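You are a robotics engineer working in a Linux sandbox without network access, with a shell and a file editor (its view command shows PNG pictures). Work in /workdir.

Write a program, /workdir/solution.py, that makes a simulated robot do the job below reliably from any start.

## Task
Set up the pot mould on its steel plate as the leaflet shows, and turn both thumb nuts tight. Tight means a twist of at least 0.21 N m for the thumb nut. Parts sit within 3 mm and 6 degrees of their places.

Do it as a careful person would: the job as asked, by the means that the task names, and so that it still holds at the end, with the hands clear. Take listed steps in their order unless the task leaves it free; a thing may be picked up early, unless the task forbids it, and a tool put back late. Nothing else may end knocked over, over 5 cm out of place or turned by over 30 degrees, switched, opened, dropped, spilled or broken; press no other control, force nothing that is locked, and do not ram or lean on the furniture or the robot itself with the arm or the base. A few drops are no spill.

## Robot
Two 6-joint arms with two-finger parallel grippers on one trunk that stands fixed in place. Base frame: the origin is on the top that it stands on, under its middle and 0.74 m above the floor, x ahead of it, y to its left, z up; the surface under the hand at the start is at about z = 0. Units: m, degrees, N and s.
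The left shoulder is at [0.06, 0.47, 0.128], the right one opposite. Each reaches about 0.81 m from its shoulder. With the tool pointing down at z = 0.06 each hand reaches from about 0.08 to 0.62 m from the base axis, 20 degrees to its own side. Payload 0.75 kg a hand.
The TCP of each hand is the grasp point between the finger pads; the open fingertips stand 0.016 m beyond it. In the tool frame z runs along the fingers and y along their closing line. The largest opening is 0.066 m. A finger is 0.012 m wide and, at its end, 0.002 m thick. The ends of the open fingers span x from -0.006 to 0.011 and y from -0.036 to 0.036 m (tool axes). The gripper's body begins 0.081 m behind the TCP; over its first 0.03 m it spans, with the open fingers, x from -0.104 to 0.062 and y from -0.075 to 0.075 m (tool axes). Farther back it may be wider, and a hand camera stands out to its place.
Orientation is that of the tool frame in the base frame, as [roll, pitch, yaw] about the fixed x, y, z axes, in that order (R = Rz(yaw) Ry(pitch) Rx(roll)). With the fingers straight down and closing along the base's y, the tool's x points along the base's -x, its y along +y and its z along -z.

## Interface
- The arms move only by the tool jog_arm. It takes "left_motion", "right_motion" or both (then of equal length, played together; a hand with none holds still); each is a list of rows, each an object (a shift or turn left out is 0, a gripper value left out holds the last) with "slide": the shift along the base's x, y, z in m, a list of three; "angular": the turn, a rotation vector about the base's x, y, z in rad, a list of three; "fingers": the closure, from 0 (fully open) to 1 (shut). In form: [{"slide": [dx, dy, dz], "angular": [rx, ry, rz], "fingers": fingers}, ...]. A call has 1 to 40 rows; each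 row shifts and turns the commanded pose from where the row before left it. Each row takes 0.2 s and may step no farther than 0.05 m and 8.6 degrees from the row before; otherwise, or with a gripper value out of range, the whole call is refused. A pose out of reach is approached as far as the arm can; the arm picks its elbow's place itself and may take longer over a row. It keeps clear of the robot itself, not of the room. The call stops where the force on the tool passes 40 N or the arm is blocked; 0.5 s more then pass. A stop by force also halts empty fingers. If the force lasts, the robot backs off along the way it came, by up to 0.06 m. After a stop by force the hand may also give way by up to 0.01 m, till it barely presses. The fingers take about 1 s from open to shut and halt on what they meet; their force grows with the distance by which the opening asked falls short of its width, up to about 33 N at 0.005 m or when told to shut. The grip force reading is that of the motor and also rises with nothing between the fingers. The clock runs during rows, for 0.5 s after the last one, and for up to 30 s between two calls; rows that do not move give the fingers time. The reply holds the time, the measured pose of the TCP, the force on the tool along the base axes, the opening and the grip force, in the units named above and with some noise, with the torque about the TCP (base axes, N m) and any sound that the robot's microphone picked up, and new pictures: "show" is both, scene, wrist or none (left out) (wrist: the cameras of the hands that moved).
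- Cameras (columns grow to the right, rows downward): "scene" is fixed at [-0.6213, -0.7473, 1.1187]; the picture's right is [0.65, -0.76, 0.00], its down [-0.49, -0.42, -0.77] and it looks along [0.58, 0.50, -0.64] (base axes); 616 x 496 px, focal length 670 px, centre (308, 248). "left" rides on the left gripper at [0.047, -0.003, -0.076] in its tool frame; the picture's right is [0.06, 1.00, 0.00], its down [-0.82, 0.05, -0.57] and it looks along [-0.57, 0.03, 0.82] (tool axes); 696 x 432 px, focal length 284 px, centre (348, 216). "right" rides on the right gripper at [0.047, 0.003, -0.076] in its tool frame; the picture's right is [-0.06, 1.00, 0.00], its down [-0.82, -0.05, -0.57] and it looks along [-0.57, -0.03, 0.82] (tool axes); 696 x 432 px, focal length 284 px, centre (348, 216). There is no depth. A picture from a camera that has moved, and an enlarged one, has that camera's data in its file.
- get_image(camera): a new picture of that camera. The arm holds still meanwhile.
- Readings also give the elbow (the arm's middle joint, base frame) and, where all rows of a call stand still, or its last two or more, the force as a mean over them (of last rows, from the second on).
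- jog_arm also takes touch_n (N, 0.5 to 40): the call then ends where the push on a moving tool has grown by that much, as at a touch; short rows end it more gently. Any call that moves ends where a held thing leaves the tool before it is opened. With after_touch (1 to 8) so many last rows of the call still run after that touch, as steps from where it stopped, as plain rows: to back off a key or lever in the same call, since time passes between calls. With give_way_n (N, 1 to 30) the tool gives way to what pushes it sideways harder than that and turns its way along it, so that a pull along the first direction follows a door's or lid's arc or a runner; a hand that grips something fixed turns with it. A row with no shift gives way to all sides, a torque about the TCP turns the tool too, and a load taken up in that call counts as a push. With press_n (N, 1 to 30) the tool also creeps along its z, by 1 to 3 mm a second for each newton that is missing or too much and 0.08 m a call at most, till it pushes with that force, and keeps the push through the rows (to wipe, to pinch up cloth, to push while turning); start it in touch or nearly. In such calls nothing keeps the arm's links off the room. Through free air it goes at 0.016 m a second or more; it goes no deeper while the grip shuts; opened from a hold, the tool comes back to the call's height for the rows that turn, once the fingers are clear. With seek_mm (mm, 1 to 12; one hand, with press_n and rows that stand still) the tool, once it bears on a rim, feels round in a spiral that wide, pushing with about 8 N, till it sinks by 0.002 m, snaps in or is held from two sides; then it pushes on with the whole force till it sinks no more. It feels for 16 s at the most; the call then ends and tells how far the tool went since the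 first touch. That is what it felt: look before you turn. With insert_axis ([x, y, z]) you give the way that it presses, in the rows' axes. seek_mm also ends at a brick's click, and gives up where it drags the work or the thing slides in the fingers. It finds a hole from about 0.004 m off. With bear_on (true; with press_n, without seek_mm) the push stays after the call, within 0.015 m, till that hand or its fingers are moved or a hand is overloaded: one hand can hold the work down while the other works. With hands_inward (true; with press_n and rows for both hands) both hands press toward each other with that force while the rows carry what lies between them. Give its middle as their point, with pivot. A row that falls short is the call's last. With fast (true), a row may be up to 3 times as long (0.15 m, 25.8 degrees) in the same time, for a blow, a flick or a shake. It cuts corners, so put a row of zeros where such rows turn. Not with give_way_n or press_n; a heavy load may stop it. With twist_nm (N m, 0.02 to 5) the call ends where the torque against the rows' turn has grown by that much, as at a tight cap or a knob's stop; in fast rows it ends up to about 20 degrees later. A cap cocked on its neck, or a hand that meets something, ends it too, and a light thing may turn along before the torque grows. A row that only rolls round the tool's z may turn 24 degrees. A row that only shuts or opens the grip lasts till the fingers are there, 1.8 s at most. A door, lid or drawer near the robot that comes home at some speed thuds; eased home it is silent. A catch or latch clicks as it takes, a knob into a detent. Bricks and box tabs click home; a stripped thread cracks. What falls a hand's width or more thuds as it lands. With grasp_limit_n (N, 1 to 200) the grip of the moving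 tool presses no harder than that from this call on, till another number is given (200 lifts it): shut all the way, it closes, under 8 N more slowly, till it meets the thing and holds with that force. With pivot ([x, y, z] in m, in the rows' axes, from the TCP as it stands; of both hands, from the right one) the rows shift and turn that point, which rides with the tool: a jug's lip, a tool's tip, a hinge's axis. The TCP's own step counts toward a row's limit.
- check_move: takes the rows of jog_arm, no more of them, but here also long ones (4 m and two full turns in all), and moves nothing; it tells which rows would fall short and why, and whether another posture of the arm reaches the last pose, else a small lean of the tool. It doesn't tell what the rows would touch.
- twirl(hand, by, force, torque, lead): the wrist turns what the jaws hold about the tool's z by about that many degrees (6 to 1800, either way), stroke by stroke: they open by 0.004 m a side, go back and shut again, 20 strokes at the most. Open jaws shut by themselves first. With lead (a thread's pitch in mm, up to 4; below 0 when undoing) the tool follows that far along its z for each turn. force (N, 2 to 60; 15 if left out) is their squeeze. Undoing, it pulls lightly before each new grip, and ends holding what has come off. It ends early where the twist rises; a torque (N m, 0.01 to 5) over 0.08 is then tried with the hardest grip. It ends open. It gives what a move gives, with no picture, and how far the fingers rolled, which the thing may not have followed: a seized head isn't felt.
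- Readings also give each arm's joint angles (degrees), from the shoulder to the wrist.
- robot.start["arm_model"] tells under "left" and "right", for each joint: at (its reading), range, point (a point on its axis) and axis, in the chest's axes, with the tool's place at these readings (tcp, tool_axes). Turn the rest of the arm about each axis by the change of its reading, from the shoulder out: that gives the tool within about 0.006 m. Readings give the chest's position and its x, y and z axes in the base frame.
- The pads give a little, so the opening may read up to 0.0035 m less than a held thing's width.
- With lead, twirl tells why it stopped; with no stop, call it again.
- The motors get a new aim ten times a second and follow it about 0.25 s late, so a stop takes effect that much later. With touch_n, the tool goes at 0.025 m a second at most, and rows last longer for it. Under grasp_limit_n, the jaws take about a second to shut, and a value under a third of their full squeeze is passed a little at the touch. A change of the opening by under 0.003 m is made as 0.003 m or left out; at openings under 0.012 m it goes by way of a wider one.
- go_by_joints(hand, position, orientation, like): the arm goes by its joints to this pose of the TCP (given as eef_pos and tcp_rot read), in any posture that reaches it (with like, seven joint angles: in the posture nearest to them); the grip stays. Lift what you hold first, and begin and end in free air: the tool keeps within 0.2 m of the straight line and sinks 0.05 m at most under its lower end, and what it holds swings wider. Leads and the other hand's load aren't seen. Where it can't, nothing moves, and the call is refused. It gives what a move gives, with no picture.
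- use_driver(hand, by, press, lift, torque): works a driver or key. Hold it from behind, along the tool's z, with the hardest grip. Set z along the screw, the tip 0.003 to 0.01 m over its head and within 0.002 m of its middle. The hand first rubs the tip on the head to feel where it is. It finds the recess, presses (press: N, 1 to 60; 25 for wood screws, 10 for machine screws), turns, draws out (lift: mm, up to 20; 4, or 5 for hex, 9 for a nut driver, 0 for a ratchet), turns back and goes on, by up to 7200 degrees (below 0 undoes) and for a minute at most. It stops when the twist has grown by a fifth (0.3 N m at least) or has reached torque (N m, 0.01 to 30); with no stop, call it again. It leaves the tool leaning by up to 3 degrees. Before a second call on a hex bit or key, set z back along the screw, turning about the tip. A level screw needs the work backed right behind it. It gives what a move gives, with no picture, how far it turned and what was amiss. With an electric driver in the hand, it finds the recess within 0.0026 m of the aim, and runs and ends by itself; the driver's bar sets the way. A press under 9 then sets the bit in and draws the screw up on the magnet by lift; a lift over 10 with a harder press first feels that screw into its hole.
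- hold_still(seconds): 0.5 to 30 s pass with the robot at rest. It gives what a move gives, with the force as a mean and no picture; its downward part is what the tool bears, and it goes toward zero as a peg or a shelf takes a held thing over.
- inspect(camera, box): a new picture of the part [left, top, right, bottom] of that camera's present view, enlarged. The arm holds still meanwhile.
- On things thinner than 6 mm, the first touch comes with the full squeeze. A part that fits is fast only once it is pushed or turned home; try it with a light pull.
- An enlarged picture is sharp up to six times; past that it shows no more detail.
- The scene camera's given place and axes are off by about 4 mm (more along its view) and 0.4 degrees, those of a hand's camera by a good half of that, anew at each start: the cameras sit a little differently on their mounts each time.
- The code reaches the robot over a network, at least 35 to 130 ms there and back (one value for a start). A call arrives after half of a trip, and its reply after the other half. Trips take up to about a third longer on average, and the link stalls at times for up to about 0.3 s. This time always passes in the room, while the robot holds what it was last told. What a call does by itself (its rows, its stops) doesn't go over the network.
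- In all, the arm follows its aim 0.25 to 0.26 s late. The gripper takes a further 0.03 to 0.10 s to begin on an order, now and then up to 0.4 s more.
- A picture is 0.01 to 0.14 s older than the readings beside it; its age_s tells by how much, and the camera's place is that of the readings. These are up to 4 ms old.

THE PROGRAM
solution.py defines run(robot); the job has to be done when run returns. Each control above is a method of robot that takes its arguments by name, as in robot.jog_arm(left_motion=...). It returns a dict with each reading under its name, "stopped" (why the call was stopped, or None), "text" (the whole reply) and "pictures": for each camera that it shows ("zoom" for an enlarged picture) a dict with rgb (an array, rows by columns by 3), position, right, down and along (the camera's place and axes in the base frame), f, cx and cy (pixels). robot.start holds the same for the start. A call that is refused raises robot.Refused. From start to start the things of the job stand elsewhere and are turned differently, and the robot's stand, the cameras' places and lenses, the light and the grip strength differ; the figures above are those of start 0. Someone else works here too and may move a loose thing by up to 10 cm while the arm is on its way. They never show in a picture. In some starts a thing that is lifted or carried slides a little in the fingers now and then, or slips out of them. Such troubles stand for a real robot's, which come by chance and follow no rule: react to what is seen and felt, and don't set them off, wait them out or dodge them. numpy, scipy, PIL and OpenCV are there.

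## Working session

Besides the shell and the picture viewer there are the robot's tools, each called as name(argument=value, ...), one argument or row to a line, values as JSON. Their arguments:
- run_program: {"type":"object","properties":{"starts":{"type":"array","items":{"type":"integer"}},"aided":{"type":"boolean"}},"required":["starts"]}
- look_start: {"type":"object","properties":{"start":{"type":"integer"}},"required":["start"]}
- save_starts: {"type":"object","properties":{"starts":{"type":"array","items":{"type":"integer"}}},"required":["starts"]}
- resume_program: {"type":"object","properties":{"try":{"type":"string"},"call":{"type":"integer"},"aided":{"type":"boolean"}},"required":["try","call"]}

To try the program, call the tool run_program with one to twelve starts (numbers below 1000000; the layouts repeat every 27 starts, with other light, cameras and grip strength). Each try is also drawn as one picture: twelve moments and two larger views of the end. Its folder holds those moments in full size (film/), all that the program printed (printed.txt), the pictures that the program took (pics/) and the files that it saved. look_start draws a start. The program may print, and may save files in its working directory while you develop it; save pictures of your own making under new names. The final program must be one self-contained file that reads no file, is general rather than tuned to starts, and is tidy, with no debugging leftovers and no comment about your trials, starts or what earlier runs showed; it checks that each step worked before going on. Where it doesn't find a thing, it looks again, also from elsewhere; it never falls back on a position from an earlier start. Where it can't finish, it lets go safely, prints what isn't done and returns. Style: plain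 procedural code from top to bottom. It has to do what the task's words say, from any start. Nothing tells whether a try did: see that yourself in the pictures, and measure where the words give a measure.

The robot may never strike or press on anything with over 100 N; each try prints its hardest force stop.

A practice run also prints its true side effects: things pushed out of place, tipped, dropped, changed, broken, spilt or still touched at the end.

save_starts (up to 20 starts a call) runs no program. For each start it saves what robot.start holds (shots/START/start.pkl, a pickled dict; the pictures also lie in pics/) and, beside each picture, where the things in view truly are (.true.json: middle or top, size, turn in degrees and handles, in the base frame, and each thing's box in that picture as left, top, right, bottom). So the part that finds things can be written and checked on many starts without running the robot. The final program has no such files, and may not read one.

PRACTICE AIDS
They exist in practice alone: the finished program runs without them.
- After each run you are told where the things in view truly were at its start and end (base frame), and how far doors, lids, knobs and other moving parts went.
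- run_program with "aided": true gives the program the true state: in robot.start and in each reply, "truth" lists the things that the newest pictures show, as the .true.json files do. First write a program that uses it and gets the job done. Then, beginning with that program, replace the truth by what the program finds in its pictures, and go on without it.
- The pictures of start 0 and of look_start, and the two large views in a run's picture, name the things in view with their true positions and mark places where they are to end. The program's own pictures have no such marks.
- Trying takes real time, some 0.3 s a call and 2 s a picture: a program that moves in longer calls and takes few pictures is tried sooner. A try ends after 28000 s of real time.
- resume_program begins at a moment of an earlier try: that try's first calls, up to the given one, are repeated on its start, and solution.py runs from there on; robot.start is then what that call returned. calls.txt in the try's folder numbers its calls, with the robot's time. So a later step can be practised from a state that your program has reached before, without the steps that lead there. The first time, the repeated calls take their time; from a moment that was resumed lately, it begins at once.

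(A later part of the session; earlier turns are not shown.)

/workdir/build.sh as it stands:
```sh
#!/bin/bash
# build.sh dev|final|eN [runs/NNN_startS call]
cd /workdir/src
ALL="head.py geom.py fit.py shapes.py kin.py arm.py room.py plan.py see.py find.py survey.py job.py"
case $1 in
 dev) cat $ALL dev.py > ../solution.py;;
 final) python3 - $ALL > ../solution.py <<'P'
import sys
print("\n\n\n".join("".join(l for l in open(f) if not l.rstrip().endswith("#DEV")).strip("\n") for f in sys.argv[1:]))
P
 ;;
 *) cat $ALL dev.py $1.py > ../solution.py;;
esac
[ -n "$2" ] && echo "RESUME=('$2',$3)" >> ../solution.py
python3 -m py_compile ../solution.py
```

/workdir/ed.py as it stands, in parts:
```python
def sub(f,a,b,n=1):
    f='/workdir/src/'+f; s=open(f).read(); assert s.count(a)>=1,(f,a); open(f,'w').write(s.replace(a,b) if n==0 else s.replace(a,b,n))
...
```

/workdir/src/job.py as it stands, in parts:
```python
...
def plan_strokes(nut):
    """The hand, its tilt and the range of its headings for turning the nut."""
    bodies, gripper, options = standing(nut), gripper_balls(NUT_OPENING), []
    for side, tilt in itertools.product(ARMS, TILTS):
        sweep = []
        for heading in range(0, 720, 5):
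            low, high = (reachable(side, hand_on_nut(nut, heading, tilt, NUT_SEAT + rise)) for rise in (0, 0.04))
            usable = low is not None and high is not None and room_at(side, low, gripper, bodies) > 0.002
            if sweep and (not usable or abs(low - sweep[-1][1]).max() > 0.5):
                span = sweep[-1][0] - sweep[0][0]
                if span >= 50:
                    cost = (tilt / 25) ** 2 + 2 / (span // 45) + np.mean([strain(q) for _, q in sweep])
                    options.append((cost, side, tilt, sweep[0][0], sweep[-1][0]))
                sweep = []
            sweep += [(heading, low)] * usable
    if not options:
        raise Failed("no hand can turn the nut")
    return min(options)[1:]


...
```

```bash
cd /workdir; cat src/room.py src/kin.py; ls runs; cat lg.sh
```

```text
# ---------------------------------------------------------------- keeping clear
# The moving arm is covered by balls (x, y, z, radius), which are tried against the shapes.

LOWEST_JOINTS = np.radians([-165, -90, 42, -115, 14, -166])
HIGHEST_JOINTS = np.radians([165, 63, 160, 115, 119, 166])
LEVERS = np.array([0.55, 0.55, 0.45, 0.22, 0.28, 0.13])
SIDE_LIMIT = 0.6
TRAVEL_ROOM = 0.016


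def balls(xs, ys, zs, radius):
    return np.array([(x, y, z, radius) for x in xs for y in ys for z in zs], float) * MM


UPPER_ARM_BALLS = np.r_[balls([0], [-30, 30], [160, 205, 250, 297], 27), balls([58], [-30, 30], [297], 27)]
FOREARM_BALLS = balls([0], [0], [50, 100, 150, 200, 250, 300], 50)
HAND_BALLS = np.r_[balls([-20, 20], [-58, -20, 20, 58], [-97, -120], 21), balls([0], [0], [-160], 48),
                   balls([-58, -84], [-7, 7], [-99, -127], 25), balls([47], [0], [-90], 21)]
FINGER_BALLS = MM * np.array([(x, y, 15 - d, 1) for d in (0, 7, 14, 22, 31, 42, 56, 75)
                              for x in np.linspace(max(min(-5, -0.39 * d), -30), min(10 + 0.26 * d, 32), 3)
                              for y in (1, min(1 + 0.38 * d, 27))])


def moved_balls(T, some):
    return np.c_[carry(T, some[:, :3]), some[:, 3]]


def gripper_balls(opening):
    finger = FINGER_BALLS + (0, opening / 2, 0, 0)
    return np.r_[HAND_BALLS, finger, finger * (1, -1, 1, 1)]


def load_balls(shape, in_hand):
    points = np.r_[shape["corners"][::2], shape["points"][::8]]
    return moved_balls(in_hand, np.c_[points, np.zeros(len(points))])


def arm_bodies(arm, q=None):
    """The arm's shapes with its load, as it stands or at these joints."""
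    frames = joint_frames(arm["side"], arm["q"] if q is None else q)
    bodies = [arm["hand"], *arm["fingers"].values()] + ([arm["held"]] if arm["held"] else [])
    if q is not None:
        bodies = [node(frames[6] @ inv(arm["hand"]["T"]) @ world(body), body["shape"]) for body in bodies]
    return bodies + [node(frames[1], UPPER_ARM_SHAPE), node(frames[2], FOREARM_SHAPE)]


def standing(*but):
    """The fixtures and all known things that no hand holds."""
    left_out = [arm["held"] for arm in ARMS.values()] + list(but)
    return [CELL["fixtures"]] + [t for t in THINGS if t["T"] is not None and not any(t is u for u in left_out)]


def room_between(some, bodies):
    """The least distance of the balls from the bodies, up to 5 cm."""
    least = 0.05
    for body in bodies:
        shape = body["shape"]
        p = carry(inv(world(body)), some[:, :3])
        near = np.linalg.norm(p - shape["middle"], axis=1) - some[:, 3] < shape["radius"] + least
        if near.any():
            depth = p[near] @ shape["planes"][:, :3].T + shape["planes"][:, 3]
            least = min(least, (np.maximum.reduceat(depth, shape["firsts"], 1).min(1) - some[near, 3]).min())
    return least


def room_at(side, q, tool_balls, bodies, spare=0.0):
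    """How far the arm keeps from the bodies (less the spare), the table, the room's walls and itself."""
    frames = joint_frames(side, q)
    upper, tool = moved_balls(frames[1], UPPER_ARM_BALLS), moved_balls(frames[6], tool_balls)
    some = np.r_[upper, moved_balls(frames[2], FOREARM_BALLS), tool]
    table = (some[:, 2] - some[:, 3])[len(upper):] - CELL["floor"]
    walls = np.minimum(SIDE_LIMIT - some[:, 1], CELL["back limit"] - some[:, 0]) - some[:, 3]
    return min(room_between(some, bodies) - spare, 3 * table.min(), walls.min() + TRAVEL_ROOM,
               room_between(tool, [node(frames[1], UPPER_ARM_SHAPE)]), room_between(tool[tool[:, 3] > 0], [GUARD]))


def reachable(side, T):
    """The joints for this tool pose if they are well within their ranges, else None."""
    q = joints_for(side, T)
    return q if q is not None and (q > LOWEST_JOINTS).all() and (q < HIGHEST_JOINTS).all() else None


def carried_balls(arm):
    held = arm["held"]
    some = gripper_balls(arm["opening"])
    return some if held is None else np.r_[some, load_balls(held["shape"], held["T"])]


def route(arm, goal):
    """Joints to pass through on a clear way to the goal, or None."""
    side, start, some = arm["side"], arm["q"], carried_balls(arm)
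    bodies = standing() + arm_bodies(other_arm(arm))
    tight = [(q, room_at(side, q, some, bodies) - 0.003) for q in (start, goal)]

    def length(*stops):
        return np.linalg.norm(np.diff(stops, axis=0) * LEVERS, axis=1).sum()

    def clear(q):
        needed = min([TRAVEL_ROOM] + [room + 0.15 * length(q, end) for end, room in tight])
        return room_at(side, q, some, bodies) >= needed

    def open_between(a, b):
        shares = np.linspace(0, 1, int(length(a, b) / 0.014) + 2)
        return all(clear(a + (b - a) * share) for k in range(4) for share in shares[(2 + k) % 4::4])

    if open_between(start, goal):
        return [goal]
    random = np.random.default_rng(0)
    vias = start + random.uniform(-0.1, 1.1, (260, 1)) * (goal - start)
    vias += random.normal(size=(260, 6)) * random.uniform(0.1, 0.7, (260, 1)) + (0, -0.1, -0.15, 0, 0, 0)
    from_start, to_goal = [], []
    for via in sorted(np.clip(vias, LOWEST_JOINTS, HIGHEST_JOINTS), key=lambda q: length(start, q, goal)):
        if not clear(via):
            continue
        leaves, arrives = open_between(start, via), open_between(via, goal)
        if leaves and arrives:
            return [via, goal]
        from_start += [via] * leaves
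        to_goal += [via] * arrives
    pairs = sorted(((a, b) for a in from_start for b in to_goal), key=lambda pair: length(start, *pair, goal))
    return next(([a, b, goal] for a, b in pairs[:150] if open_between(a, b)), None)


def eased(a, b):
    return [a + (b - a) * t * t * (3 - 2 * t) for t in np.linspace(0, 1, 8)[1:]]


def travel(arm, goal, opening=None):
    """Go to these joints by a clear way. Tells whether the arm got there."""
    arm["trim"] = pose()
    update_arm(arm)
    for _ in range(3):
        stops = route(arm, goal)
        if stops is None:
            log("  no route", arm["side"], np.degrees(arm["q"]).round(), np.degrees(goal).round())  #DEV
            return False
        if move(arm, [q for a, b in zip([arm["q"]] + stops, stops) for q in eased(a, b)], opening=opening):
            return True
    return False


def raised(arm, inward, shoulder=-18, elbow=85, bend=105, roll=0):
    """The joints of a posture high over the table, swung inward by this many degrees."""
    return np.radians([-inward if arm["side"] == "left" else inward, shoulder, elbow, 0, bend, roll])


def make_way(arm, bodies):
    """Take the arm to a resting posture clear of these bodies."""
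    for angles in itertools.product((15, 0, 35, -20), (-18, -5, -35), (85, 65, 105), (105, 70)):
        q = raised(arm, *angles)
        if room_at(arm["side"], q, carried_balls(arm), standing() + bodies, 0.025) >= TRAVEL_ROOM and travel(arm, q):
            return
    raise Failed(f"the {arm['side']} arm finds no clear way")


def reach(arm, goal, opening=None):
    """Go to these joints, if need be after the other arm has made way."""
    if not travel(arm, goal, opening):
        make_way(other_arm(arm), [body for q in np.linspace(arm["q"], goal, 4) for body in arm_bodies(arm, q)])
        if not travel(arm, goal, opening):
            raise Failed(f"the {arm['side']} arm finds no clear way")
# ---------------------------------------------------------------- the arms' geometry
# Joints, the same for both arms (rad): waist, shoulder, elbow, forearm roll, wrist bend, tool roll.

SHOULDER = {"left": np.array([0.06, 0.47, 0.128]), "right": np.array([0.06, -0.47, 0.128])}
UPPER_ARM, ELBOW_OFFSET, FOREARM, WRIST_TO_TCP = 0.3, 0.06, 0.3, 0.1998


def joint_frames(side, q):
    """The frames after each joint, and last that of the tool."""
    links = [(SHOULDER[side], 2), ((0, 0, 0), 1), ((ELBOW_OFFSET, 0, UPPER_ARM), 1), ((0, 0, FOREARM), 2),
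             ((0, 0, 0), 1), ((0, 0, 0), 2)]
    T, frames = np.eye(4), []
    for (shift, axis), angle in zip(links, q):
        c, s = np.cos(angle), np.sin(angle)
        T = T @ pose(shift, [[c, -s, 0], [s, c, 0], [0, 0, 1]] if axis == 2 else [[c, 0, s], [0, 1, 0], [-s, 0, c]])
        frames.append(T)
    return frames + [T @ pose((0, 0, WRIST_TO_TCP))]


def tool_pose(side, q):
    return joint_frames(side, q)[-1]


def joints_for(side, T):
    """The joints that give this tool pose, elbow up and wrist bent down, or None out of reach."""
    x, y, z = T[:3, 3] - WRIST_TO_TCP * T[:3, 2] - SHOULDER[side]
    upper, crook = np.hypot(UPPER_ARM, ELBOW_OFFSET), np.arctan2(ELBOW_OFFSET, UPPER_ARM)
    cosine = (x * x + y * y + z * z - upper ** 2 - FOREARM ** 2) / (2 * upper * FOREARM)
    if abs(cosine) > 1:
        return None
    bend = np.arccos(cosine)
    rise = np.arctan2(np.hypot(x, y), z) - np.arctan2(FOREARM * np.sin(bend), upper + FOREARM * cosine)
    q = np.array([np.arctan2(y, x), rise - crook, bend + crook, 0, 0, 0])
    M = joint_frames(side, q[:3])[2][:3, :3].T @ T[:3, :3]
    q[3:] = np.arctan2(M[1, 2], M[0, 2]), np.arccos(np.clip(M[2, 2], -1, 1)), np.arctan2(M[2, 1], -M[2, 0])
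    return q
003_start7
004_start11
004_start14
005_start11
006_start11
007_start10
007_start17
007_start23
007_start24
008_start10
008_start14
008_start24
009_start10
010_start10
011_start11
012_start11
013_start11
014_start11
014_start3
015_start11
016_start11
017_start1
017_start12
017_start16
017_start4
018_start16
018_start20
018_start22
019_start16
019_start20
019_start22
020_start0
020_start1
020_start10
020_start12
020_start13
020_start14
020_start17
020_start2
020_start23
020_start25
020_start26
020_start6
021_start0
021_start1
021_start12
021_start14
021_start16
021_start17
021_start2
021_start20
021_start22
022_start12
023_start30
023_start31
023_start34
023_start36
023_start38
023_start40
024_start30
024_start31
024_start34
024_start36
024_start38
024_start40
025_start40
026_start34
026_start40
#!/bin/bash
# lg.sh run [pattern]
d=$(ls -d /workdir/runs/$(printf %03d $1)_*${3}); for x in $d; do echo "== $x"; grep -E "${2:-PLAN|RESULT|short|!!|SURVEY|no route}" $x/log.txt | cut -c1-${W:-170}; done
```

```bash
cd /workdir; python3 - <<'P'
from ed import *
sub('job.py','sweep += [(heading, low)] * usable','if usable:\n                sweep.append((heading, low))')
P
for s in 30 31 36; do grep -E "CK|RESULT|PLAN|END" runs/024_start$s/log.txt | cut -c1-170 | tail -5; done; cat ed.py; grep -n '!!' runs/024_start31/log.txt | cut -c1-260
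```

```text
k129 [854] CK 502
[854] PLAN nut left seated tilt 0 cost 0.0 [0.354 0.263 0.   ] [0.264 0.114 0.094]
k143 k144 k145 k146 [906]   RESULT nut True True  -0.3  -0.4  -0.5 /  0.1  -0.7   0.1 TRUE thumb nut [0.268, 0.114, 0.103] yaw 49.0 tilt 0 [0.094, 0.112]
[906] CK 551
[906] END real 621 cpu 107
[1470] CK 786
[1470] PLAN nut left seated tilt 0 cost 0.0 [ 0.404  0.174 -0.   ] [0.294 0.102 0.094]
k207 k208 k209 k210 [1538]   RESULT nut True True   0.1  -0.1  -0.5 /  0.8   0.2   0.5 TRUE thumb nut [0.288, 0.107, 0.103] yaw -180.0 tilt 0 [0.094, 0.112]
[1538] CK 838
[1538] END real 965 cpu 162
k121 [866] CK 488
[866] PLAN nut left seated tilt 0 cost 0.0 [ 0.252  0.435 -0.   ] [0.299 0.104 0.094]
k135 k136 k137 k138 [934]   RESULT nut True True   0.5   0.3  -0.4 / -0.6  -0.1  -0.3 TRUE thumb nut [0.298, 0.108, 0.103] yaw 0.0 tilt 0 [0.094, 0.112]
[934] CK 540
[934] END real 616 cpu 100
def sub(f,a,b,n=1):
    f='/workdir/src/'+f; s=open(f).read(); assert s.count(a)>=1,(f,a); open(f,'w').write(s.replace(a,b) if n==0 else s.replace(a,b,n))
def redef(f,name,text):
    "replace a top-level def"
    import re
    f='/workdir/src/'+f; s=open(f).read(); a=s.index(f'def {name}('); m=re.search(r'\n\n\n(?=\S)',s[a:]); b=a+m.start() if m else len(s.rstrip('\n'))
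    open(f,'w').write(s[:a]+text.strip('\n')+s[b:] if text.strip() else s[:a].rstrip('\n')+s[b:])
375:[860]   !! right 7 ['stopped in row 7 (right hand): the held thing left the tool; the commanded pose is now the measured one']
431:[997]   !! right 12 ['stopped in row 12 (right hand): the force on the tool passed its limit at 40 N (the readings are from after the stop); the commanded pose is now the measured one']
433:k128 k129 [1002]   !! right 5 ['stopped in row 5 (right hand): the force on the tool passed its limit at 40 N (the readings are from after the stop); the commanded pose is now the measured one']
435:[1009]   !! right 16 ['stopped in row 11 (right hand): the force on the tool passed its limit at 40 N (the readings are from after the stop); the commanded pose is now the measured one']
439:[1015]   !! right 15 ['stopped in row 7 (right hand): the force on the tool passed its limit at 40 N (the readings are from after the stop); the commanded pose is now the measured one']
```

```bash
cd /workdir; sed -n 355,460p runs/024_start31/log.txt | cut -c1-210; ./build.sh dev runs/024_start30 551
```

```text
[816]    lower 14.9 lag -2.1  -0.4  -0.5  -2.2 / -0.1   0.2  -0.2 [3.9, 3.5, 3.8] 
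[817]    lower 10.7 lag -2.2  -0.4  -1.1  -1.3 / -0.2   0.3  -0.0 [3.0, 5.6, 3.4] 
[819]    lower 7.6 lag -1.7  -0.6  -1.5  -1.5 / -0.2   0.6  -0.0 [3.0, 5.5, 3.9] 
[820]    lower 5.1 lag -1.5  -0.6  -1.1  -0.4 / -0.1   0.4   0.0 [1.9, 3.5, 4.6] 
[821]    lower 2.6 lag -1.0  -0.4  -1.1  -0.2 / -0.1   0.2  -0.2 [1.4, 4.7, 5.4] 
[822]    lower 0.1 lag -0.5  -0.3  -1.1  -0.4 / -0.0   0.3  -0.2 [1.9, 5.4, 4.9] 
[824]    lower -2.4 lag -0.4  -0.6  -0.8   1.3 /  0.1   0.2  -0.2 [3.5, 7.7, 9.5] 
[825]    lower -4.9 lag 0.1  -0.6  -0.6   3.7 /  0.1   0.1  -0.2 [3.3, 8.6, 12.8] 
[826]    lower -7.4 lag 0.6  -0.7  -0.3   6.0 /  0.4  -0.1  -0.1 [3.5, 11.8, 15.3] 
[826]   short -1.5
[827]   work collar  -0.2  -0.0  -0.8 /  0.1  -0.8   0.1 hand   0.4   0.0   1.1 / -0.1   0.7  -0.0 [0.91 0.81 0.33 0.71 0.91 0.4  0.39] [316. 678. 186. 205. 140. 492. 584.] sd   0.1   0.2   0.2 /  0.1   0.1   0
k104 k105 [827]   held at  -0.3   0.5  -0.3 / -0.2  -0.2  -0.2
[836]   work collar   0.0   0.3   0.0 / -0.1   0.5  -0.0 hand  -0.1   0.7  -0.0 /  0.1   0.0   0.0 [0.9  0.8  0.61 0.73 0.93 0.5  0.45] [526. 669. 201. 207. 139. 531. 604.] sd   0.1   0.2   0.1 /  0.1   0.1   0
k106 k107 [836]   RESULT collar True True   0.1   0.4  -0.2 /  0.2  -0.1  -0.2 TRUE collar [0.287, 0.0, 0.046] yaw 90.0 tilt 0 [0.04, 0.052]
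[836] CK 436
[836] PLAN bar right seated tilt 0 cost 0.1 [0.131 0.042 0.   ] [ 0.292 -0.006  0.072]
[844]   look bar   0.2  -2.0   0.1 /  0.1   0.0   0.1 hand  -0.0   0.0  -1.2 / -0.1  -0.0  -0.0 [1.] [237.]
k108 [852]    settle   0.3   0.3   0.4 /  0.2   0.3  -0.2 miss 0.41
[854]   at grip True  -0.3  -0.1  -1.0 /  0.1   0.1  -0.2
[855]   gripped 0.0251  -0.3  -0.8  -3.1 / -0.1  -0.0   0.0
[860]   !! right 7 ['stopped in row 7 (right hand): the held thing left the tool; the commanded pose is now the measured one']
[861] DROP bar [0.13  0.043 0.053]
[861] CK 448
[870]    likely bar [93.3 99.1 32.2 30.9 28.2 29.6 30.5  9.1 11.8  9.7  6.9  7.9] [0.83 0.89 0.46 0.49 0.46 0.53 0.37 0.26 0.35 0.28 0.15 0.2 ]
[870]     try bar 127.7  43.1  -0.0 /  0.0  -0.0 -97.1 0.96 215.0 [0.89]
[870] SURVEY 1 bar 127.7  43.1  -0.0 /  0.0  -0.0 -97.1
[870] PLAN bar right seated tilt 0 cost 0.1 [ 0.128  0.043 -0.   ] [ 0.292 -0.006  0.072]
[881]   look bar  -0.4  -2.3   0.1 /  0.0   0.0   0.1 hand   0.0   0.0  -1.2 / -0.1  -0.0  -0.0 [1.] [234.]
k109 [889]    settle   0.4   0.5   1.2 /  0.2  -0.0  -0.1 miss 0.68
[891]   at grip True  -0.2  -1.7  -1.7 / -0.4   0.1  -0.1
[892]   gripped 0.0251  -0.3  -1.9  -2.4 / -0.3   0.1  -0.1
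[897]   lifted 0.0251  -0.6   0.1 -10.6 / -1.2   0.2   0.0
[904]   work bar   0.2  -0.2   0.2 /  0.2  -0.1  -0.2 hand   3.2   0.4  -1.1 / -0.2   0.8  -0.2 [0.98 0.51 0.72 0.24 0.59 0.76 0.61 0.68] [568. 497. 411. 174. 174. 131. 752. 282.] sd   0.1   0.1   0.1 /  0.3   
k110 k111 [910]    settle  -0.9  -0.9  -2.5 / -0.2  -0.1   0.0 miss 1.32
[914]    settle   0.8  -0.2   9.6 /  0.6  -0.3  -0.2 miss 3.21
[917]    settle   0.5   0.5   4.7 /  0.6  -0.1   0.3 miss 1.56
[920]    settle  -0.5  -0.8   0.6 /  0.1   0.1   0.1 miss 1.10
[924]    settle  -1.2  -0.5  -1.6 / -0.2   0.1   0.1 miss 1.50
[927]    settle   0.8   1.4   1.3 /  0.3  -0.0  -0.3 miss 2.01
[931]    settle   0.5  -0.0  -1.7 / -0.1  -0.0  -0.1 miss 0.69
[931]   work bar  -0.1   0.1   0.2 / -0.0  -0.0   0.1 hand   0.1   0.0   0.1 /  0.1   0.2   0.1 [0.99 0.59 0.73 0.18 0.69 0.8  0.71 0.66] [540. 425. 434. 200. 176. 107. 765. 608.] sd   0.1   0.1   0.1 /  0.3   
k112 k113 [931]   line up   0.5   0.1  -1.8 /  0.0   0.2   0.0 miss 0.56
[933]    lower 28.9 lag -1.7  -0.2  -0.2   0.4 / -0.1   0.0  -0.0 [8.9, 17.5, 13.6] 
[934]    lower 23.9 lag -1.2  -0.2  -0.1   5.3 /  0.2  -0.1  -0.1 [6.9, 12.3, 17.0] 
[934]   short 29.2
[935]   work bar   0.0  -0.0  -0.0 /  0.1   0.1   0.0 hand   0.2  -0.2   0.0 /  0.0  -0.1   0.1 [0.97 0.6  0.75 0.18 0.65 0.75 0.75 0.63] [538. 420. 429. 196. 175. 104. 767. 559.] sd   0.1   0.1   0.1 /  0.3   
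k114 k115 [935]   held at   0.2   0.0  29.3 /  0.1   0.2   0.0
[939]   work bar  -0.0   0.0   0.1 / -0.2  -0.0   0.0 hand  -0.4   0.1   0.2 / -0.1   0.0  -0.1 [0.98 0.55 0.78 0.2  0.66 0.79 0.68 0.59] [536. 459. 446. 205. 154. 112. 770. 537.] sd   0.1   0.1   0.1 /  0.3   
k116 k117 [945]    settle   0.0  -1.3  -1.6 / -0.0   0.3   0.4 miss 1.48
[948]    settle  -0.9  -0.9  -2.2 / -0.3  -0.1   0.2 miss 1.55
[952]    settle   0.1  -0.2   0.8 /  0.0  -0.2  -0.4 miss 1.00
[955]    settle  -0.3  -0.6  -0.4 / -0.2   0.3  -0.0 miss 0.83
[955]   work bar   0.0  -0.0  -0.0 /  0.1   0.0  -0.0 hand  -0.0   0.2  -0.3 /  0.0  -0.0   0.1 [0.97 0.58 0.81 0.19 0.68 0.78 0.71 0.65] [536. 424. 440. 198. 180. 107. 769. 586.] sd   0.1   0.1   0.1 /  0.3   
k118 k119 [955]   line up  -0.4  -0.5  -0.6 / -0.2   0.1   0.1 miss 0.72
[958]    lower 28.7 lag -0.4  -1.5   0.6   1.5 /  0.0   0.1   0.1 [2.2, 3.7, 4.3] 
[959]    lower 23.7 lag 0.1  -0.9   1.6   5.4 /  0.1  -0.0   0.2 [4.9, 9.0, 14.0] 
[961]    lower 18.7 lag 0.6  -0.9   1.8  10.4 /  0.6  -0.2   0.1 [5.5, 12.6, 18.4] 
[961]   short 29.1
[962]   work bar   0.0   0.0  -0.0 / -0.1   0.6   0.0 hand  -0.3  -0.2   0.3 /  0.0  -0.2  -0.1 [0.98 0.59 0.78 0.18 0.68 0.75 0.8  0.66] [539. 416. 412. 188. 178. 101. 770. 535.] sd   0.1   0.1   0.1 /  0.3   
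k120 k121 [962]   held at  -1.7  -1.2  29.5 /  0.4   0.1   0.1
[966]   work bar  -0.0  -0.0   0.1 /  0.0  -0.2   0.0 hand  -0.0   0.1   0.1 / -0.0   0.1   0.1 [0.98 0.58 0.83 0.19 0.67 0.77 0.77 0.59] [538. 433. 439. 201. 171. 109. 769. 645.] sd   0.1   0.1   0.1 /  0.3   
k122 k123 [971]    settle  -1.6  -0.8  -2.6 / -0.4   0.2   0.1 miss 2.07
[974]    settle   1.5  -0.2   1.6 /  0.1  -0.2  -0.0 miss 1.63
[978]    settle   0.4  -0.9  -0.5 / -0.2   0.0  -0.0 miss 1.07
[981]    settle  -0.1  -0.1  -0.3 / -0.1  -0.1  -0.1 miss 0.32
[981]   work bar   0.0  -0.0  -0.0 /  0.0   0.0   0.0 hand   0.2   0.1  -0.0 / -0.0  -0.0  -0.0 [0.97 0.58 0.84 0.2  0.64 0.73 0.78 0.66] [537. 429. 441. 206. 176. 112. 771. 605.] sd   0.1   0.1   0.1 /  0.3   
k124 k125 [981]   line up   0.1  -0.0  -0.3 / -0.1  -0.1  -0.1 miss 0.34
[984]    lower 29.0 lag -0.3  -0.1  -0.1  -0.7 /  0.0  -0.1  -0.2 [5.9, 12.8, 7.1] 
[985]    lower 24.0 lag -0.7  -0.0   0.2   1.2 /  0.1  -0.2  -0.2 [4.9, 8.2, 7.4] 
[987]    lower 19.0 lag -0.2  -0.0  -0.0   1.1 /  0.1  -0.3  -0.1 [5.6, 10.7, 8.3] 
[988]    lower 14.0 lag 0.3  -0.1   0.4   4.4 /  0.4  -0.4  -0.2 [5.1, 9.3, 8.2] 
[989]    lower 9.0 lag 0.8   0.1   0.5   6.3 /  0.6  -0.4  -0.2 [4.2, 6.1, 10.1] 
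[991]    lower 4.0 lag 1.3   0.2   0.5  11.1 /  1.0  -0.6  -0.2 [8.2, 13.7, 18.6] 
[991]   short 15.1
[992]   work bar   0.7  -0.0   0.2 /  0.3   8.5   0.2 hand  -0.4   0.1   0.3 / -0.0  -0.2   0.0 [0.98 0.63 0.74 0.15 0.6  0.74 0.84 0.77] [524. 423. 410. 171. 192.  80. 772. 477.] sd   0.1   0.1   0.1 /  0.3   
k126 k127 [992]   held at   0.1   0.1  15.4 /  1.1  -7.5  -0.2
[997]   !! right 12 ['stopped in row 12 (right hand): the force on the tool passed its limit at 40 N (the readings are from after the stop); the commanded pose is now the measured one']
[998]   work bar  -0.0   0.0   0.7 / -0.2   2.3   0.8 hand   0.0  -0.0  -0.1 / -0.0  -0.1  -0.0 [0.97 0.6  0.85 0.17 0.61 0.73 0.8  0.72] [510. 415. 401. 161. 191.  91. 760. 504.] sd   0.1   0.1   0.2 /  0.3   
k128 k129 [1002]   !! right 5 ['stopped in row 5 (right hand): the force on the tool passed its limit at 40 N (the readings are from after the stop); the commanded pose is now the measured one']
[1006]    settle   0.1   0.5 -12.8 / -1.3   0.3  -0.4 miss 4.27
[1009]   !! right 16 ['stopped in row 11 (right hand): the force on the tool passed its limit at 40 N (the readings are from after the stop); the commanded pose is now the measured one']
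[1010]   work bar   2.3  -0.5  -2.3 /  0.4   3.7   1.3 hand   0.2  -0.1   0.2 /  0.4   0.1   0.2 [0.28 0.61 0.63 0.29 0.6  0.6  0.75 0.66] [528. 425. 436. 195. 168. 106. 766. 648.] sd   0.2   0.1   0.2 /  0.5  
k130 k131 [1010]   work bar  -1.9   0.4   4.1 / -0.2   6.0  -1.3 hand   0.0   0.6  -0.4 / -0.3  -0.0  -0.1 [0.96 0.61 0.69 0.26 0.63 0.68 0.76 0.68] [507. 415. 435. 178. 175. 106. 766. 652.] sd   0.1   0.1   0.
k132 k133 [1010]   line up   0.2   0.6  -7.9 /-10.7   0.9  -0.4 miss 2.46
[1015]   !! right 15 ['stopped in row 7 (right hand): the force on the tool passed its limit at 40 N (the readings are from after the stop); the commanded pose is now the measured one']
[1017]   work bar  -0.4  -0.4  -0.7 /  0.5   2.1   0.6 hand  -0.1  -0.8   0.1 /  0.1  -0.0  -0.0 [0.39 0.61 0.66 0.26 0.6  0.54 0.78 0.7 ] [531. 423. 439. 165. 169. 101. 750. 661.] sd   0.1   0.1   0.2 /  0.5  
k134 k135 [1017]   work bar   1.0   0.5   1.5 / -0.7   3.1  -0.6 hand  -0.2   0.7  -0.2 / -0.2  -0.1   0.0 [0.97 0.63 0.72 0.24 0.6  0.57 0.79 0.73] [509. 408. 437. 159. 173. 100. 750. 662.] sd   0.1   0.1   0.
k136 k137 [1017]   line up  -0.3   0.2  -9.6 / -9.3   1.3  -0.6 miss 2.01
[1023]    settle  -1.4  -5.3  15.6 /  1.2  -1.0   0.6 miss 5.36
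[1026]    settle  -1.1   0.1   0.9 /  0.2  -0.1   0.2 miss 1.40
[1029]    settle  -0.5   0.1   1.1 /  0.0   0.0   0.0 miss 0.63
[1029]   work bar  -0.2   0.1  -0.1 / -0.4  -1.2  -0.0 hand  -0.0   0.2  -0.1 / -0.0  -0.2  -0.0 [0.96 0.69 0.73 0.28 0.64 0.62 0.79 0.74] [531. 428. 435. 167. 151. 104. 750. 667.] sd   0.1   0.1   0.1 /  0.2  
k138 k139 [1029]   line up  -0.6   0.5   1.2 /  1.2   0.2   0.2 miss 1.04
[1032]    lower 28.9 lag 1.1  -0.2   0.3  -0.1 /  0.1   0.0   0.2 [2.0, 0.6, 4.7] 
[1033]    lower 23.9 lag 0.1   0.4   0.1   0.9 /  0.1  -0.1  -0.1 [3.4, 2.7, 6.2] 
[1035]    lower 18.9 lag 0.6   0.3  -0.7   0.1 /  0.3  -0.3  -0.1 [3.0, 2.1, 6.0] 
[1036]    lower 13.9 lag 0.1  -0.0   0.5  -0.2 /  0.3  -0.2  -0.2 [3.5, 1.5, 6.6] 
[1037]    lower 9.3 lag -0.2   0.1   0.1  -0.9 /  0.4  -0.3  -0.1 [4.0, 4.5, 4.6] 
[1039]    lower 6.5 lag -0.9   0.2  -0.9  -1.9 / -0.1  -0.1  -0.1 [-4.4, -8.7, 0.5] 
[1040]    lower 4.0 lag -1.9   0.1  -0.4  -0.7 /  0.0  -0.1  -0.2 [1.6, -1.9, 4.4] 
[1041]    lower 1.5 lag -1.4   0.2  -0.6  -0.4 /  0.1  -0.2  -0.2 [4.2, 4.1, 5.3] 
[1042]    lower -1.0 lag -0.9   0.2  -0.5   1.5 /  0.2  -0.2  -0.1 [3.6, 2.6, 6.0] 
[1044]    lower -3.5 lag -0.4   0.0  -0.3   3.1 /  0.3  -0.3  -0.2 [4.2, 1.8, 11.4] 
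[1045]    lower -6.0 lag 0.1   0.1   0.3   5.6 /  0.6  -0.2  -0.2 [3.6, 2.1, 12.9] 
[1045]   short -0.4
[1046]   work bar   0.2  -0.1  -0.3 /  0.0   0.4  -0.3 hand   0.0   0.3   0.4 / -0.0  -0.1   0.1 [0.99 0.67 0.77 0.17 0.63 0.45 0.81 0.78] [518. 353. 424. 190. 187.  92. 726. 600.] sd   0.1   0.1   0.1 /  0.3  
```

resume_program(
  try="024_start30",
  call=551,
  aided=true,
)

```text
start 30: the program ran to its end; ended at 1554 s after 212 calls; force stops 0; side effects: none; picture: runs/027_start30/film.png
truly, at the start (base frame, m): mould plate middle [0.275, 0.006, 0.051], turned -86.0 degrees; mould core middle [0.074, -0.18, 0.023], turned 0.0 degrees; long wall middle [0.408, 0.211, 0.031], turned 85.0 degrees; end wall middle [0.167, 0.278, 0.031], turned -111.0 degrees; long wall middle [0.108, 0.214, 0.031], turned -99.0 degrees; end wall middle [0.306, 0.223, 0.031], turned -102.0 degrees; collar middle [0.321, -0.247, 0.006], turned -179.0 degrees; clamp bar middle [0.131, -0.006, 0.007], turned -79.0 degrees; drain pin middle [0.226, 0.279, 0.03], turned -133.0 degrees; drain pin middle [0.189, 0.193, 0.03], turned 173.0 degrees; thumb nut middle [0.441, -0.027, 0.009], turned 12.0 degrees; thumb nut middle [0.356, 0.262, 0.009], turned 75.0 degrees; leaflet middle [0.547, 0.297, 0.133], turned -89.0 degrees; pin holder middle [0.368, 0.355, 0.011], turned -90.0 degrees
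truly, at the end (base frame, m): mould plate middle [0.275, 0.006, 0.051], turned -86.0 degrees; mould core middle [0.275, 0.006, 0.033], turned -86.0 degrees; long wall middle [0.323, 0.009, 0.041], turned 94.0 degrees; end wall middle [0.279, -0.06, 0.041], turned -177.0 degrees; long wall middle [0.228, 0.003, 0.041], turned -86.0 degrees; end wall middle [0.271, 0.072, 0.041], turned -177.0 degrees; collar middle [0.275, 0.007, 0.046], turned -87.0 degrees; clamp bar middle [0.275, 0.005, 0.079], turned -86.0 degrees; drain pin middle [0.277, -0.02, 0.074], turned -145.0 degrees; drain pin middle [0.274, 0.032, 0.074], turned 176.0 degrees; thumb nut middle [0.282, -0.102, 0.095], turned -17.0 degrees; thumb nut middle [0.268, 0.114, 0.095], turned 29.0 degrees; pin holder middle [0.368, 0.355, 0.011], turned -90.0 degrees; leaflet middle [0.547, 0.297, 0.133], turned -89.0 degrees
```

```bash
cd /workdir; grep -vE "settle|lower" runs/027_start30/log.txt | cut -c1-200 | awk 'NR<75 || /RESULT|PLAN|END|twist/' | head -130; cat runs/027_start30/printed.txt | tail -5
```

```text
[906] CK 551
[906] PLAN tighten left 0 315 645
[915]   work nut   0.0  -0.0  -0.0 /  0.2  -0.2  -0.2 hand   0.2  -0.5  -0.2 /  0.1   0.2   0.1 [0.96 0.81 0.79 1.   0.72 0.73 0.84 0.58 0.87 0.43 0.4 ] [449. 442. 376.  41. 312.  26. 522. 639. 261.  
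[953]    stroke 611 316 False 0.12 0.0287  -0.3   0.4  -1.1 /  0.6   1.6   0.0 TRUE thumb nut [0.268, 0.114, 0.102] yaw 113.0 tilt 0 [0.093, 0.111]
[987]    stroke 631 315 False 0.09 0.0287  -0.6   0.5  -2.4 /  0.9   1.7   0.0 TRUE thumb nut [0.268, 0.114, 0.1] yaw 158.0 tilt 0 [0.091, 0.109]
[1019]    stroke 630 315 False 0.03 0.0287   0.2  -0.5  -2.0 /  1.1   1.5   0.0 TRUE thumb nut [0.268, 0.114, 0.099] yaw -157.0 tilt 0 [0.09, 0.108]
[1052]    stroke 630 316 False 0.12 0.0287  -0.0  -0.2  -1.0 /  1.3   1.4   0.0 TRUE thumb nut [0.268, 0.114, 0.098] yaw -112.0 tilt 0 [0.089, 0.107]
[1085]    stroke 631 316 False 0.04 0.0287   0.4  -0.4  -0.3 /  1.4   1.2  -0.0 TRUE thumb nut [0.268, 0.114, 0.097] yaw -67.0 tilt 0 [0.088, 0.106]
[1121]    stroke 631 316 False 0.11 0.0287   0.1  -0.4   1.1 /  1.7   1.3  -0.0 TRUE thumb nut [0.268, 0.114, 0.096] yaw -22.0 tilt 0 [0.087, 0.105]
[1155]   !! left 65 ['stopped in row 23 (left hand): the torque grew by the amount asked; the commanded pose is now the measured one']
[1155]    stroke 631 325 True -0.28 0.0287   1.1  -0.8   1.4 /  1.5   1.4  -0.0 TRUE thumb nut [0.268, 0.114, 0.095] yaw 33.0 tilt 0 [0.086, 0.104]
[1173]    twist 638 0.36 0.0287   0.0  -1.4  -2.0 / -1.3   2.0   2.5 TRUE thumb nut [0.268, 0.114, 0.095] yaw 33.0 tilt 0 [0.086, 0.104]
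[1174]    twist 636 0.4 0.0287   0.0  -1.5  -2.0 / -1.3   2.0   2.8 TRUE thumb nut [0.268, 0.114, 0.095] yaw 32.0 tilt 0 [0.086, 0.104]
[1175]    twist 634 0.45 0.0287   0.1  -1.5  -2.1 / -1.4   1.9   2.8 TRUE thumb nut [0.268, 0.114, 0.095] yaw 31.0 tilt 0 [0.086, 0.104]
[1176]    twist 632 0.51 0.0287  -0.0  -1.5  -2.1 / -1.3   1.9   2.8 TRUE thumb nut [0.268, 0.114, 0.095] yaw 29.0 tilt 0 [0.086, 0.104]
[1182]   work nut   0.6  -0.2   0.2 / -0.5   0.3   4.9 hand   0.3  -1.8   0.2 /  0.4   0.0  -0.2 [0.94 0.88 0.67 1.   0.55 0.   0.96 0.64 0.76 0.   0.28] [459. 416. 293.   5. 371.   0. 311. 435. 274. 
k5 k6 k7 k8 [1182]   RESULT tighten True True -107.4   0.3  86.2 / -0.5   0.2 -19.4 TRUE thumb nut [0.268, 0.114, 0.095] yaw 29.0 tilt 0 [0.086, 0.104]
[1182] CK 629
[1182] PLAN nut right seated tilt 10 cost 0.4 [ 0.44  -0.027 -0.   ] [ 0.278 -0.102  0.094]
[1196]   look nut  -1.9   0.2   0.1 /  0.0  -0.0   3.6 hand   0.0  -0.0  -1.0 / -0.0   0.0  -0.0 [0.98 0.98 0.7 ] [128.]
[1205]   at grip True  -0.3   0.6  -0.2 /  0.1   0.1   0.4
[1207]   gripped 0.0287  -0.6   0.3  -1.9 /  0.1   0.2  -0.0
[1211]   lifted 0.0287   0.1   0.7 -10.8 / -0.6   0.6  -0.2
[1214]   work nut  -0.2   0.1   0.1 /  0.2   0.3   0.1 hand  -0.2   0.3  -0.4 / -0.1   0.2  -0.1 [0.93 0.9  0.58 0.95 0.85 0.62 0.85 0.52 0.83 0.59 0.45 0.81] [333. 235. 223. 173.  68. 254. 511. 110. 
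[1227]   work nut  -0.0   0.1   0.2 / -0.1   0.0  -0.1 hand   0.1  -0.1  -0.3 /  0.0   0.0   0.1 [0.96 0.98 0.54 0.94 0.95 0.58 0.83 0.6  0.78 0.7  0.   0.  ] [334. 285. 268. 109.  42. 245. 492.  89. 
k14 k15 k16 k17 [1227]   line up   0.0   0.1  -0.2 /  0.1  -0.3   0.1 miss 0.08
[1236]   short -0.8
[1237]   work nut   0.2  -0.1  -0.1 /  0.0   0.6   0.4 hand  -0.1   0.2   0.1 / -0.1  -0.1   0.0 [0.95 0.98 0.65 0.93 0.67 0.69 0.88 0.7  0.79 0.36 0.   0.  ] [337. 295. 281.  98.   9. 288. 417. 149. 
k18 k19 k20 k21 [1237]   held at  -0.1   0.2  -0.5 /  0.3  -0.2   0.1
[1246]   work nut   0.2  -0.2  -0.0 / -0.1  -0.4   0.0 hand  -0.0  -0.4   0.1 /  0.1   0.1   0.0 [0.95 0.97 0.67 0.93 0.85 0.6  0.89 0.63 0.8  0.35 0.47 0.  ] [458. 259. 270. 125.  61. 383. 515. 280. 
k22 k23 k24 k25 [1246]   RESULT nut True True  -0.3   0.2  -0.6 /  0.1   0.2   0.1 TRUE thumb nut [0.282, -0.102, 0.103] yaw 4.0 tilt 0 [0.094, 0.112]
[1246] CK 679
[1246] PLAN tighten right 0 75 405
[1256]   work nut   0.4   0.1  -0.1 /  0.0  -0.1  -0.1 hand   0.2  -1.0  -0.4 /  0.3   0.2   0.0 [0.96 0.95 0.76 0.98 0.56 0.66 0.83 0.66 0.83 0.54 0.   0.  ] [465. 480. 383.  50.  16. 296. 484. 660. 
[1297]    stroke 386 75 False 0.09 0.0287   0.0  -0.6  -1.9 /  0.3  -1.1  -0.0 TRUE thumb nut [0.282, -0.102, 0.102] yaw 53.0 tilt 0 [0.092, 0.111]
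[1336]    stroke 390 75 False 0.05 0.0287  -0.1   0.2  -1.1 /  0.3  -1.0  -0.0 TRUE thumb nut [0.282, -0.102, 0.1] yaw 98.0 tilt 0 [0.091, 0.109]
[1372]    stroke 390 75 False 0.11 0.0287   0.1   0.3  -0.6 /  0.5  -1.0  -0.0 TRUE thumb nut [0.282, -0.102, 0.099] yaw 143.0 tilt 0 [0.09, 0.108]
[1410]    stroke 390 75 False 0.01 0.0287   0.3   0.2   1.1 /  1.1  -1.1  -0.0 TRUE thumb nut [0.282, -0.102, 0.098] yaw -173.0 tilt 0 [0.089, 0.107]
[1448]    stroke 390 76 False 0.15 0.0287   0.1   0.1   2.2 /  1.0  -0.9  -0.0 TRUE thumb nut [0.282, -0.102, 0.097] yaw -127.0 tilt 0 [0.088, 0.106]
[1487]    stroke 391 75 False 0.03 0.0287   0.0  -0.2   3.1 /  1.0  -0.7  -0.0 TRUE thumb nut [0.282, -0.102, 0.096] yaw -82.0 tilt 0 [0.087, 0.105]
[1522]   !! right 65 ['stopped in row 20 (right hand): the torque grew by the amount asked; the commanded pose is now the measured one']
[1522]    stroke 390 102 True -0.3 0.0287  -0.2  -0.9   5.1 /  1.3  -1.0  -0.0 TRUE thumb nut [0.282, -0.102, 0.095] yaw -10.0 tilt 0 [0.086, 0.104]
[1538]    twist 370 0.24 0.0287   1.5  -0.3  -4.4 /  0.5  -1.3   2.3 TRUE thumb nut [0.282, -0.102, 0.095] yaw -10.0 tilt 0 [0.086, 0.104]
[1539]    twist 368 0.32 0.0287   1.6  -0.3  -4.4 /  0.5  -1.3   2.9 TRUE thumb nut [0.282, -0.102, 0.095] yaw -11.0 tilt 0 [0.086, 0.104]
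[1540]    twist 366 0.35 0.0287   1.8  -0.3  -4.4 /  0.4  -1.4   3.0 TRUE thumb nut [0.282, -0.102, 0.095] yaw -12.0 tilt 0 [0.086, 0.104]
[1542]    twist 364 0.36 0.0287   1.9  -0.1  -4.2 /  0.4  -1.4   3.1 TRUE thumb nut [0.282, -0.102, 0.095] yaw -14.0 tilt 0 [0.086, 0.104]
[1543]    twist 362 0.43 0.0287   2.0  -0.1  -4.2 /  0.4  -1.4   2.9 TRUE thumb nut [0.282, -0.102, 0.095] yaw -15.0 tilt 0 [0.086, 0.104]
[1544]    twist 360 0.45 0.0287   2.2  -0.1  -4.2 /  0.5  -1.5   3.1 TRUE thumb nut [0.282, -0.102, 0.095] yaw -16.0 tilt 0 [0.086, 0.104]
[1545]    twist 358 0.52 0.0287   2.4  -0.2  -4.2 /  0.4  -1.5   3.3 TRUE thumb nut [0.282, -0.102, 0.095] yaw -17.0 tilt 0 [0.086, 0.104]
[1551]   work nut  -0.3   0.0  -0.2 /  0.1  -0.5   7.2 hand   0.7   1.5   0.0 / -0.2   0.3  -0.1 [0.94 0.95 0.85 0.87 0.9  0.68 0.89 0.71 0.8  0.57 0.34 0.  ] [459. 241. 474. 181.  48. 395. 591. 800. 
k30 k31 k32 k33 [1551]   RESULT tighten True True 108.5   0.2  85.8 / -0.1  -0.5  69.2 TRUE thumb nut [0.282, -0.102, 0.095] yaw -17.0 tilt 0 [0.086, 0.104]
[1551] CK 763
[1551] END real 472 cpu 22
```

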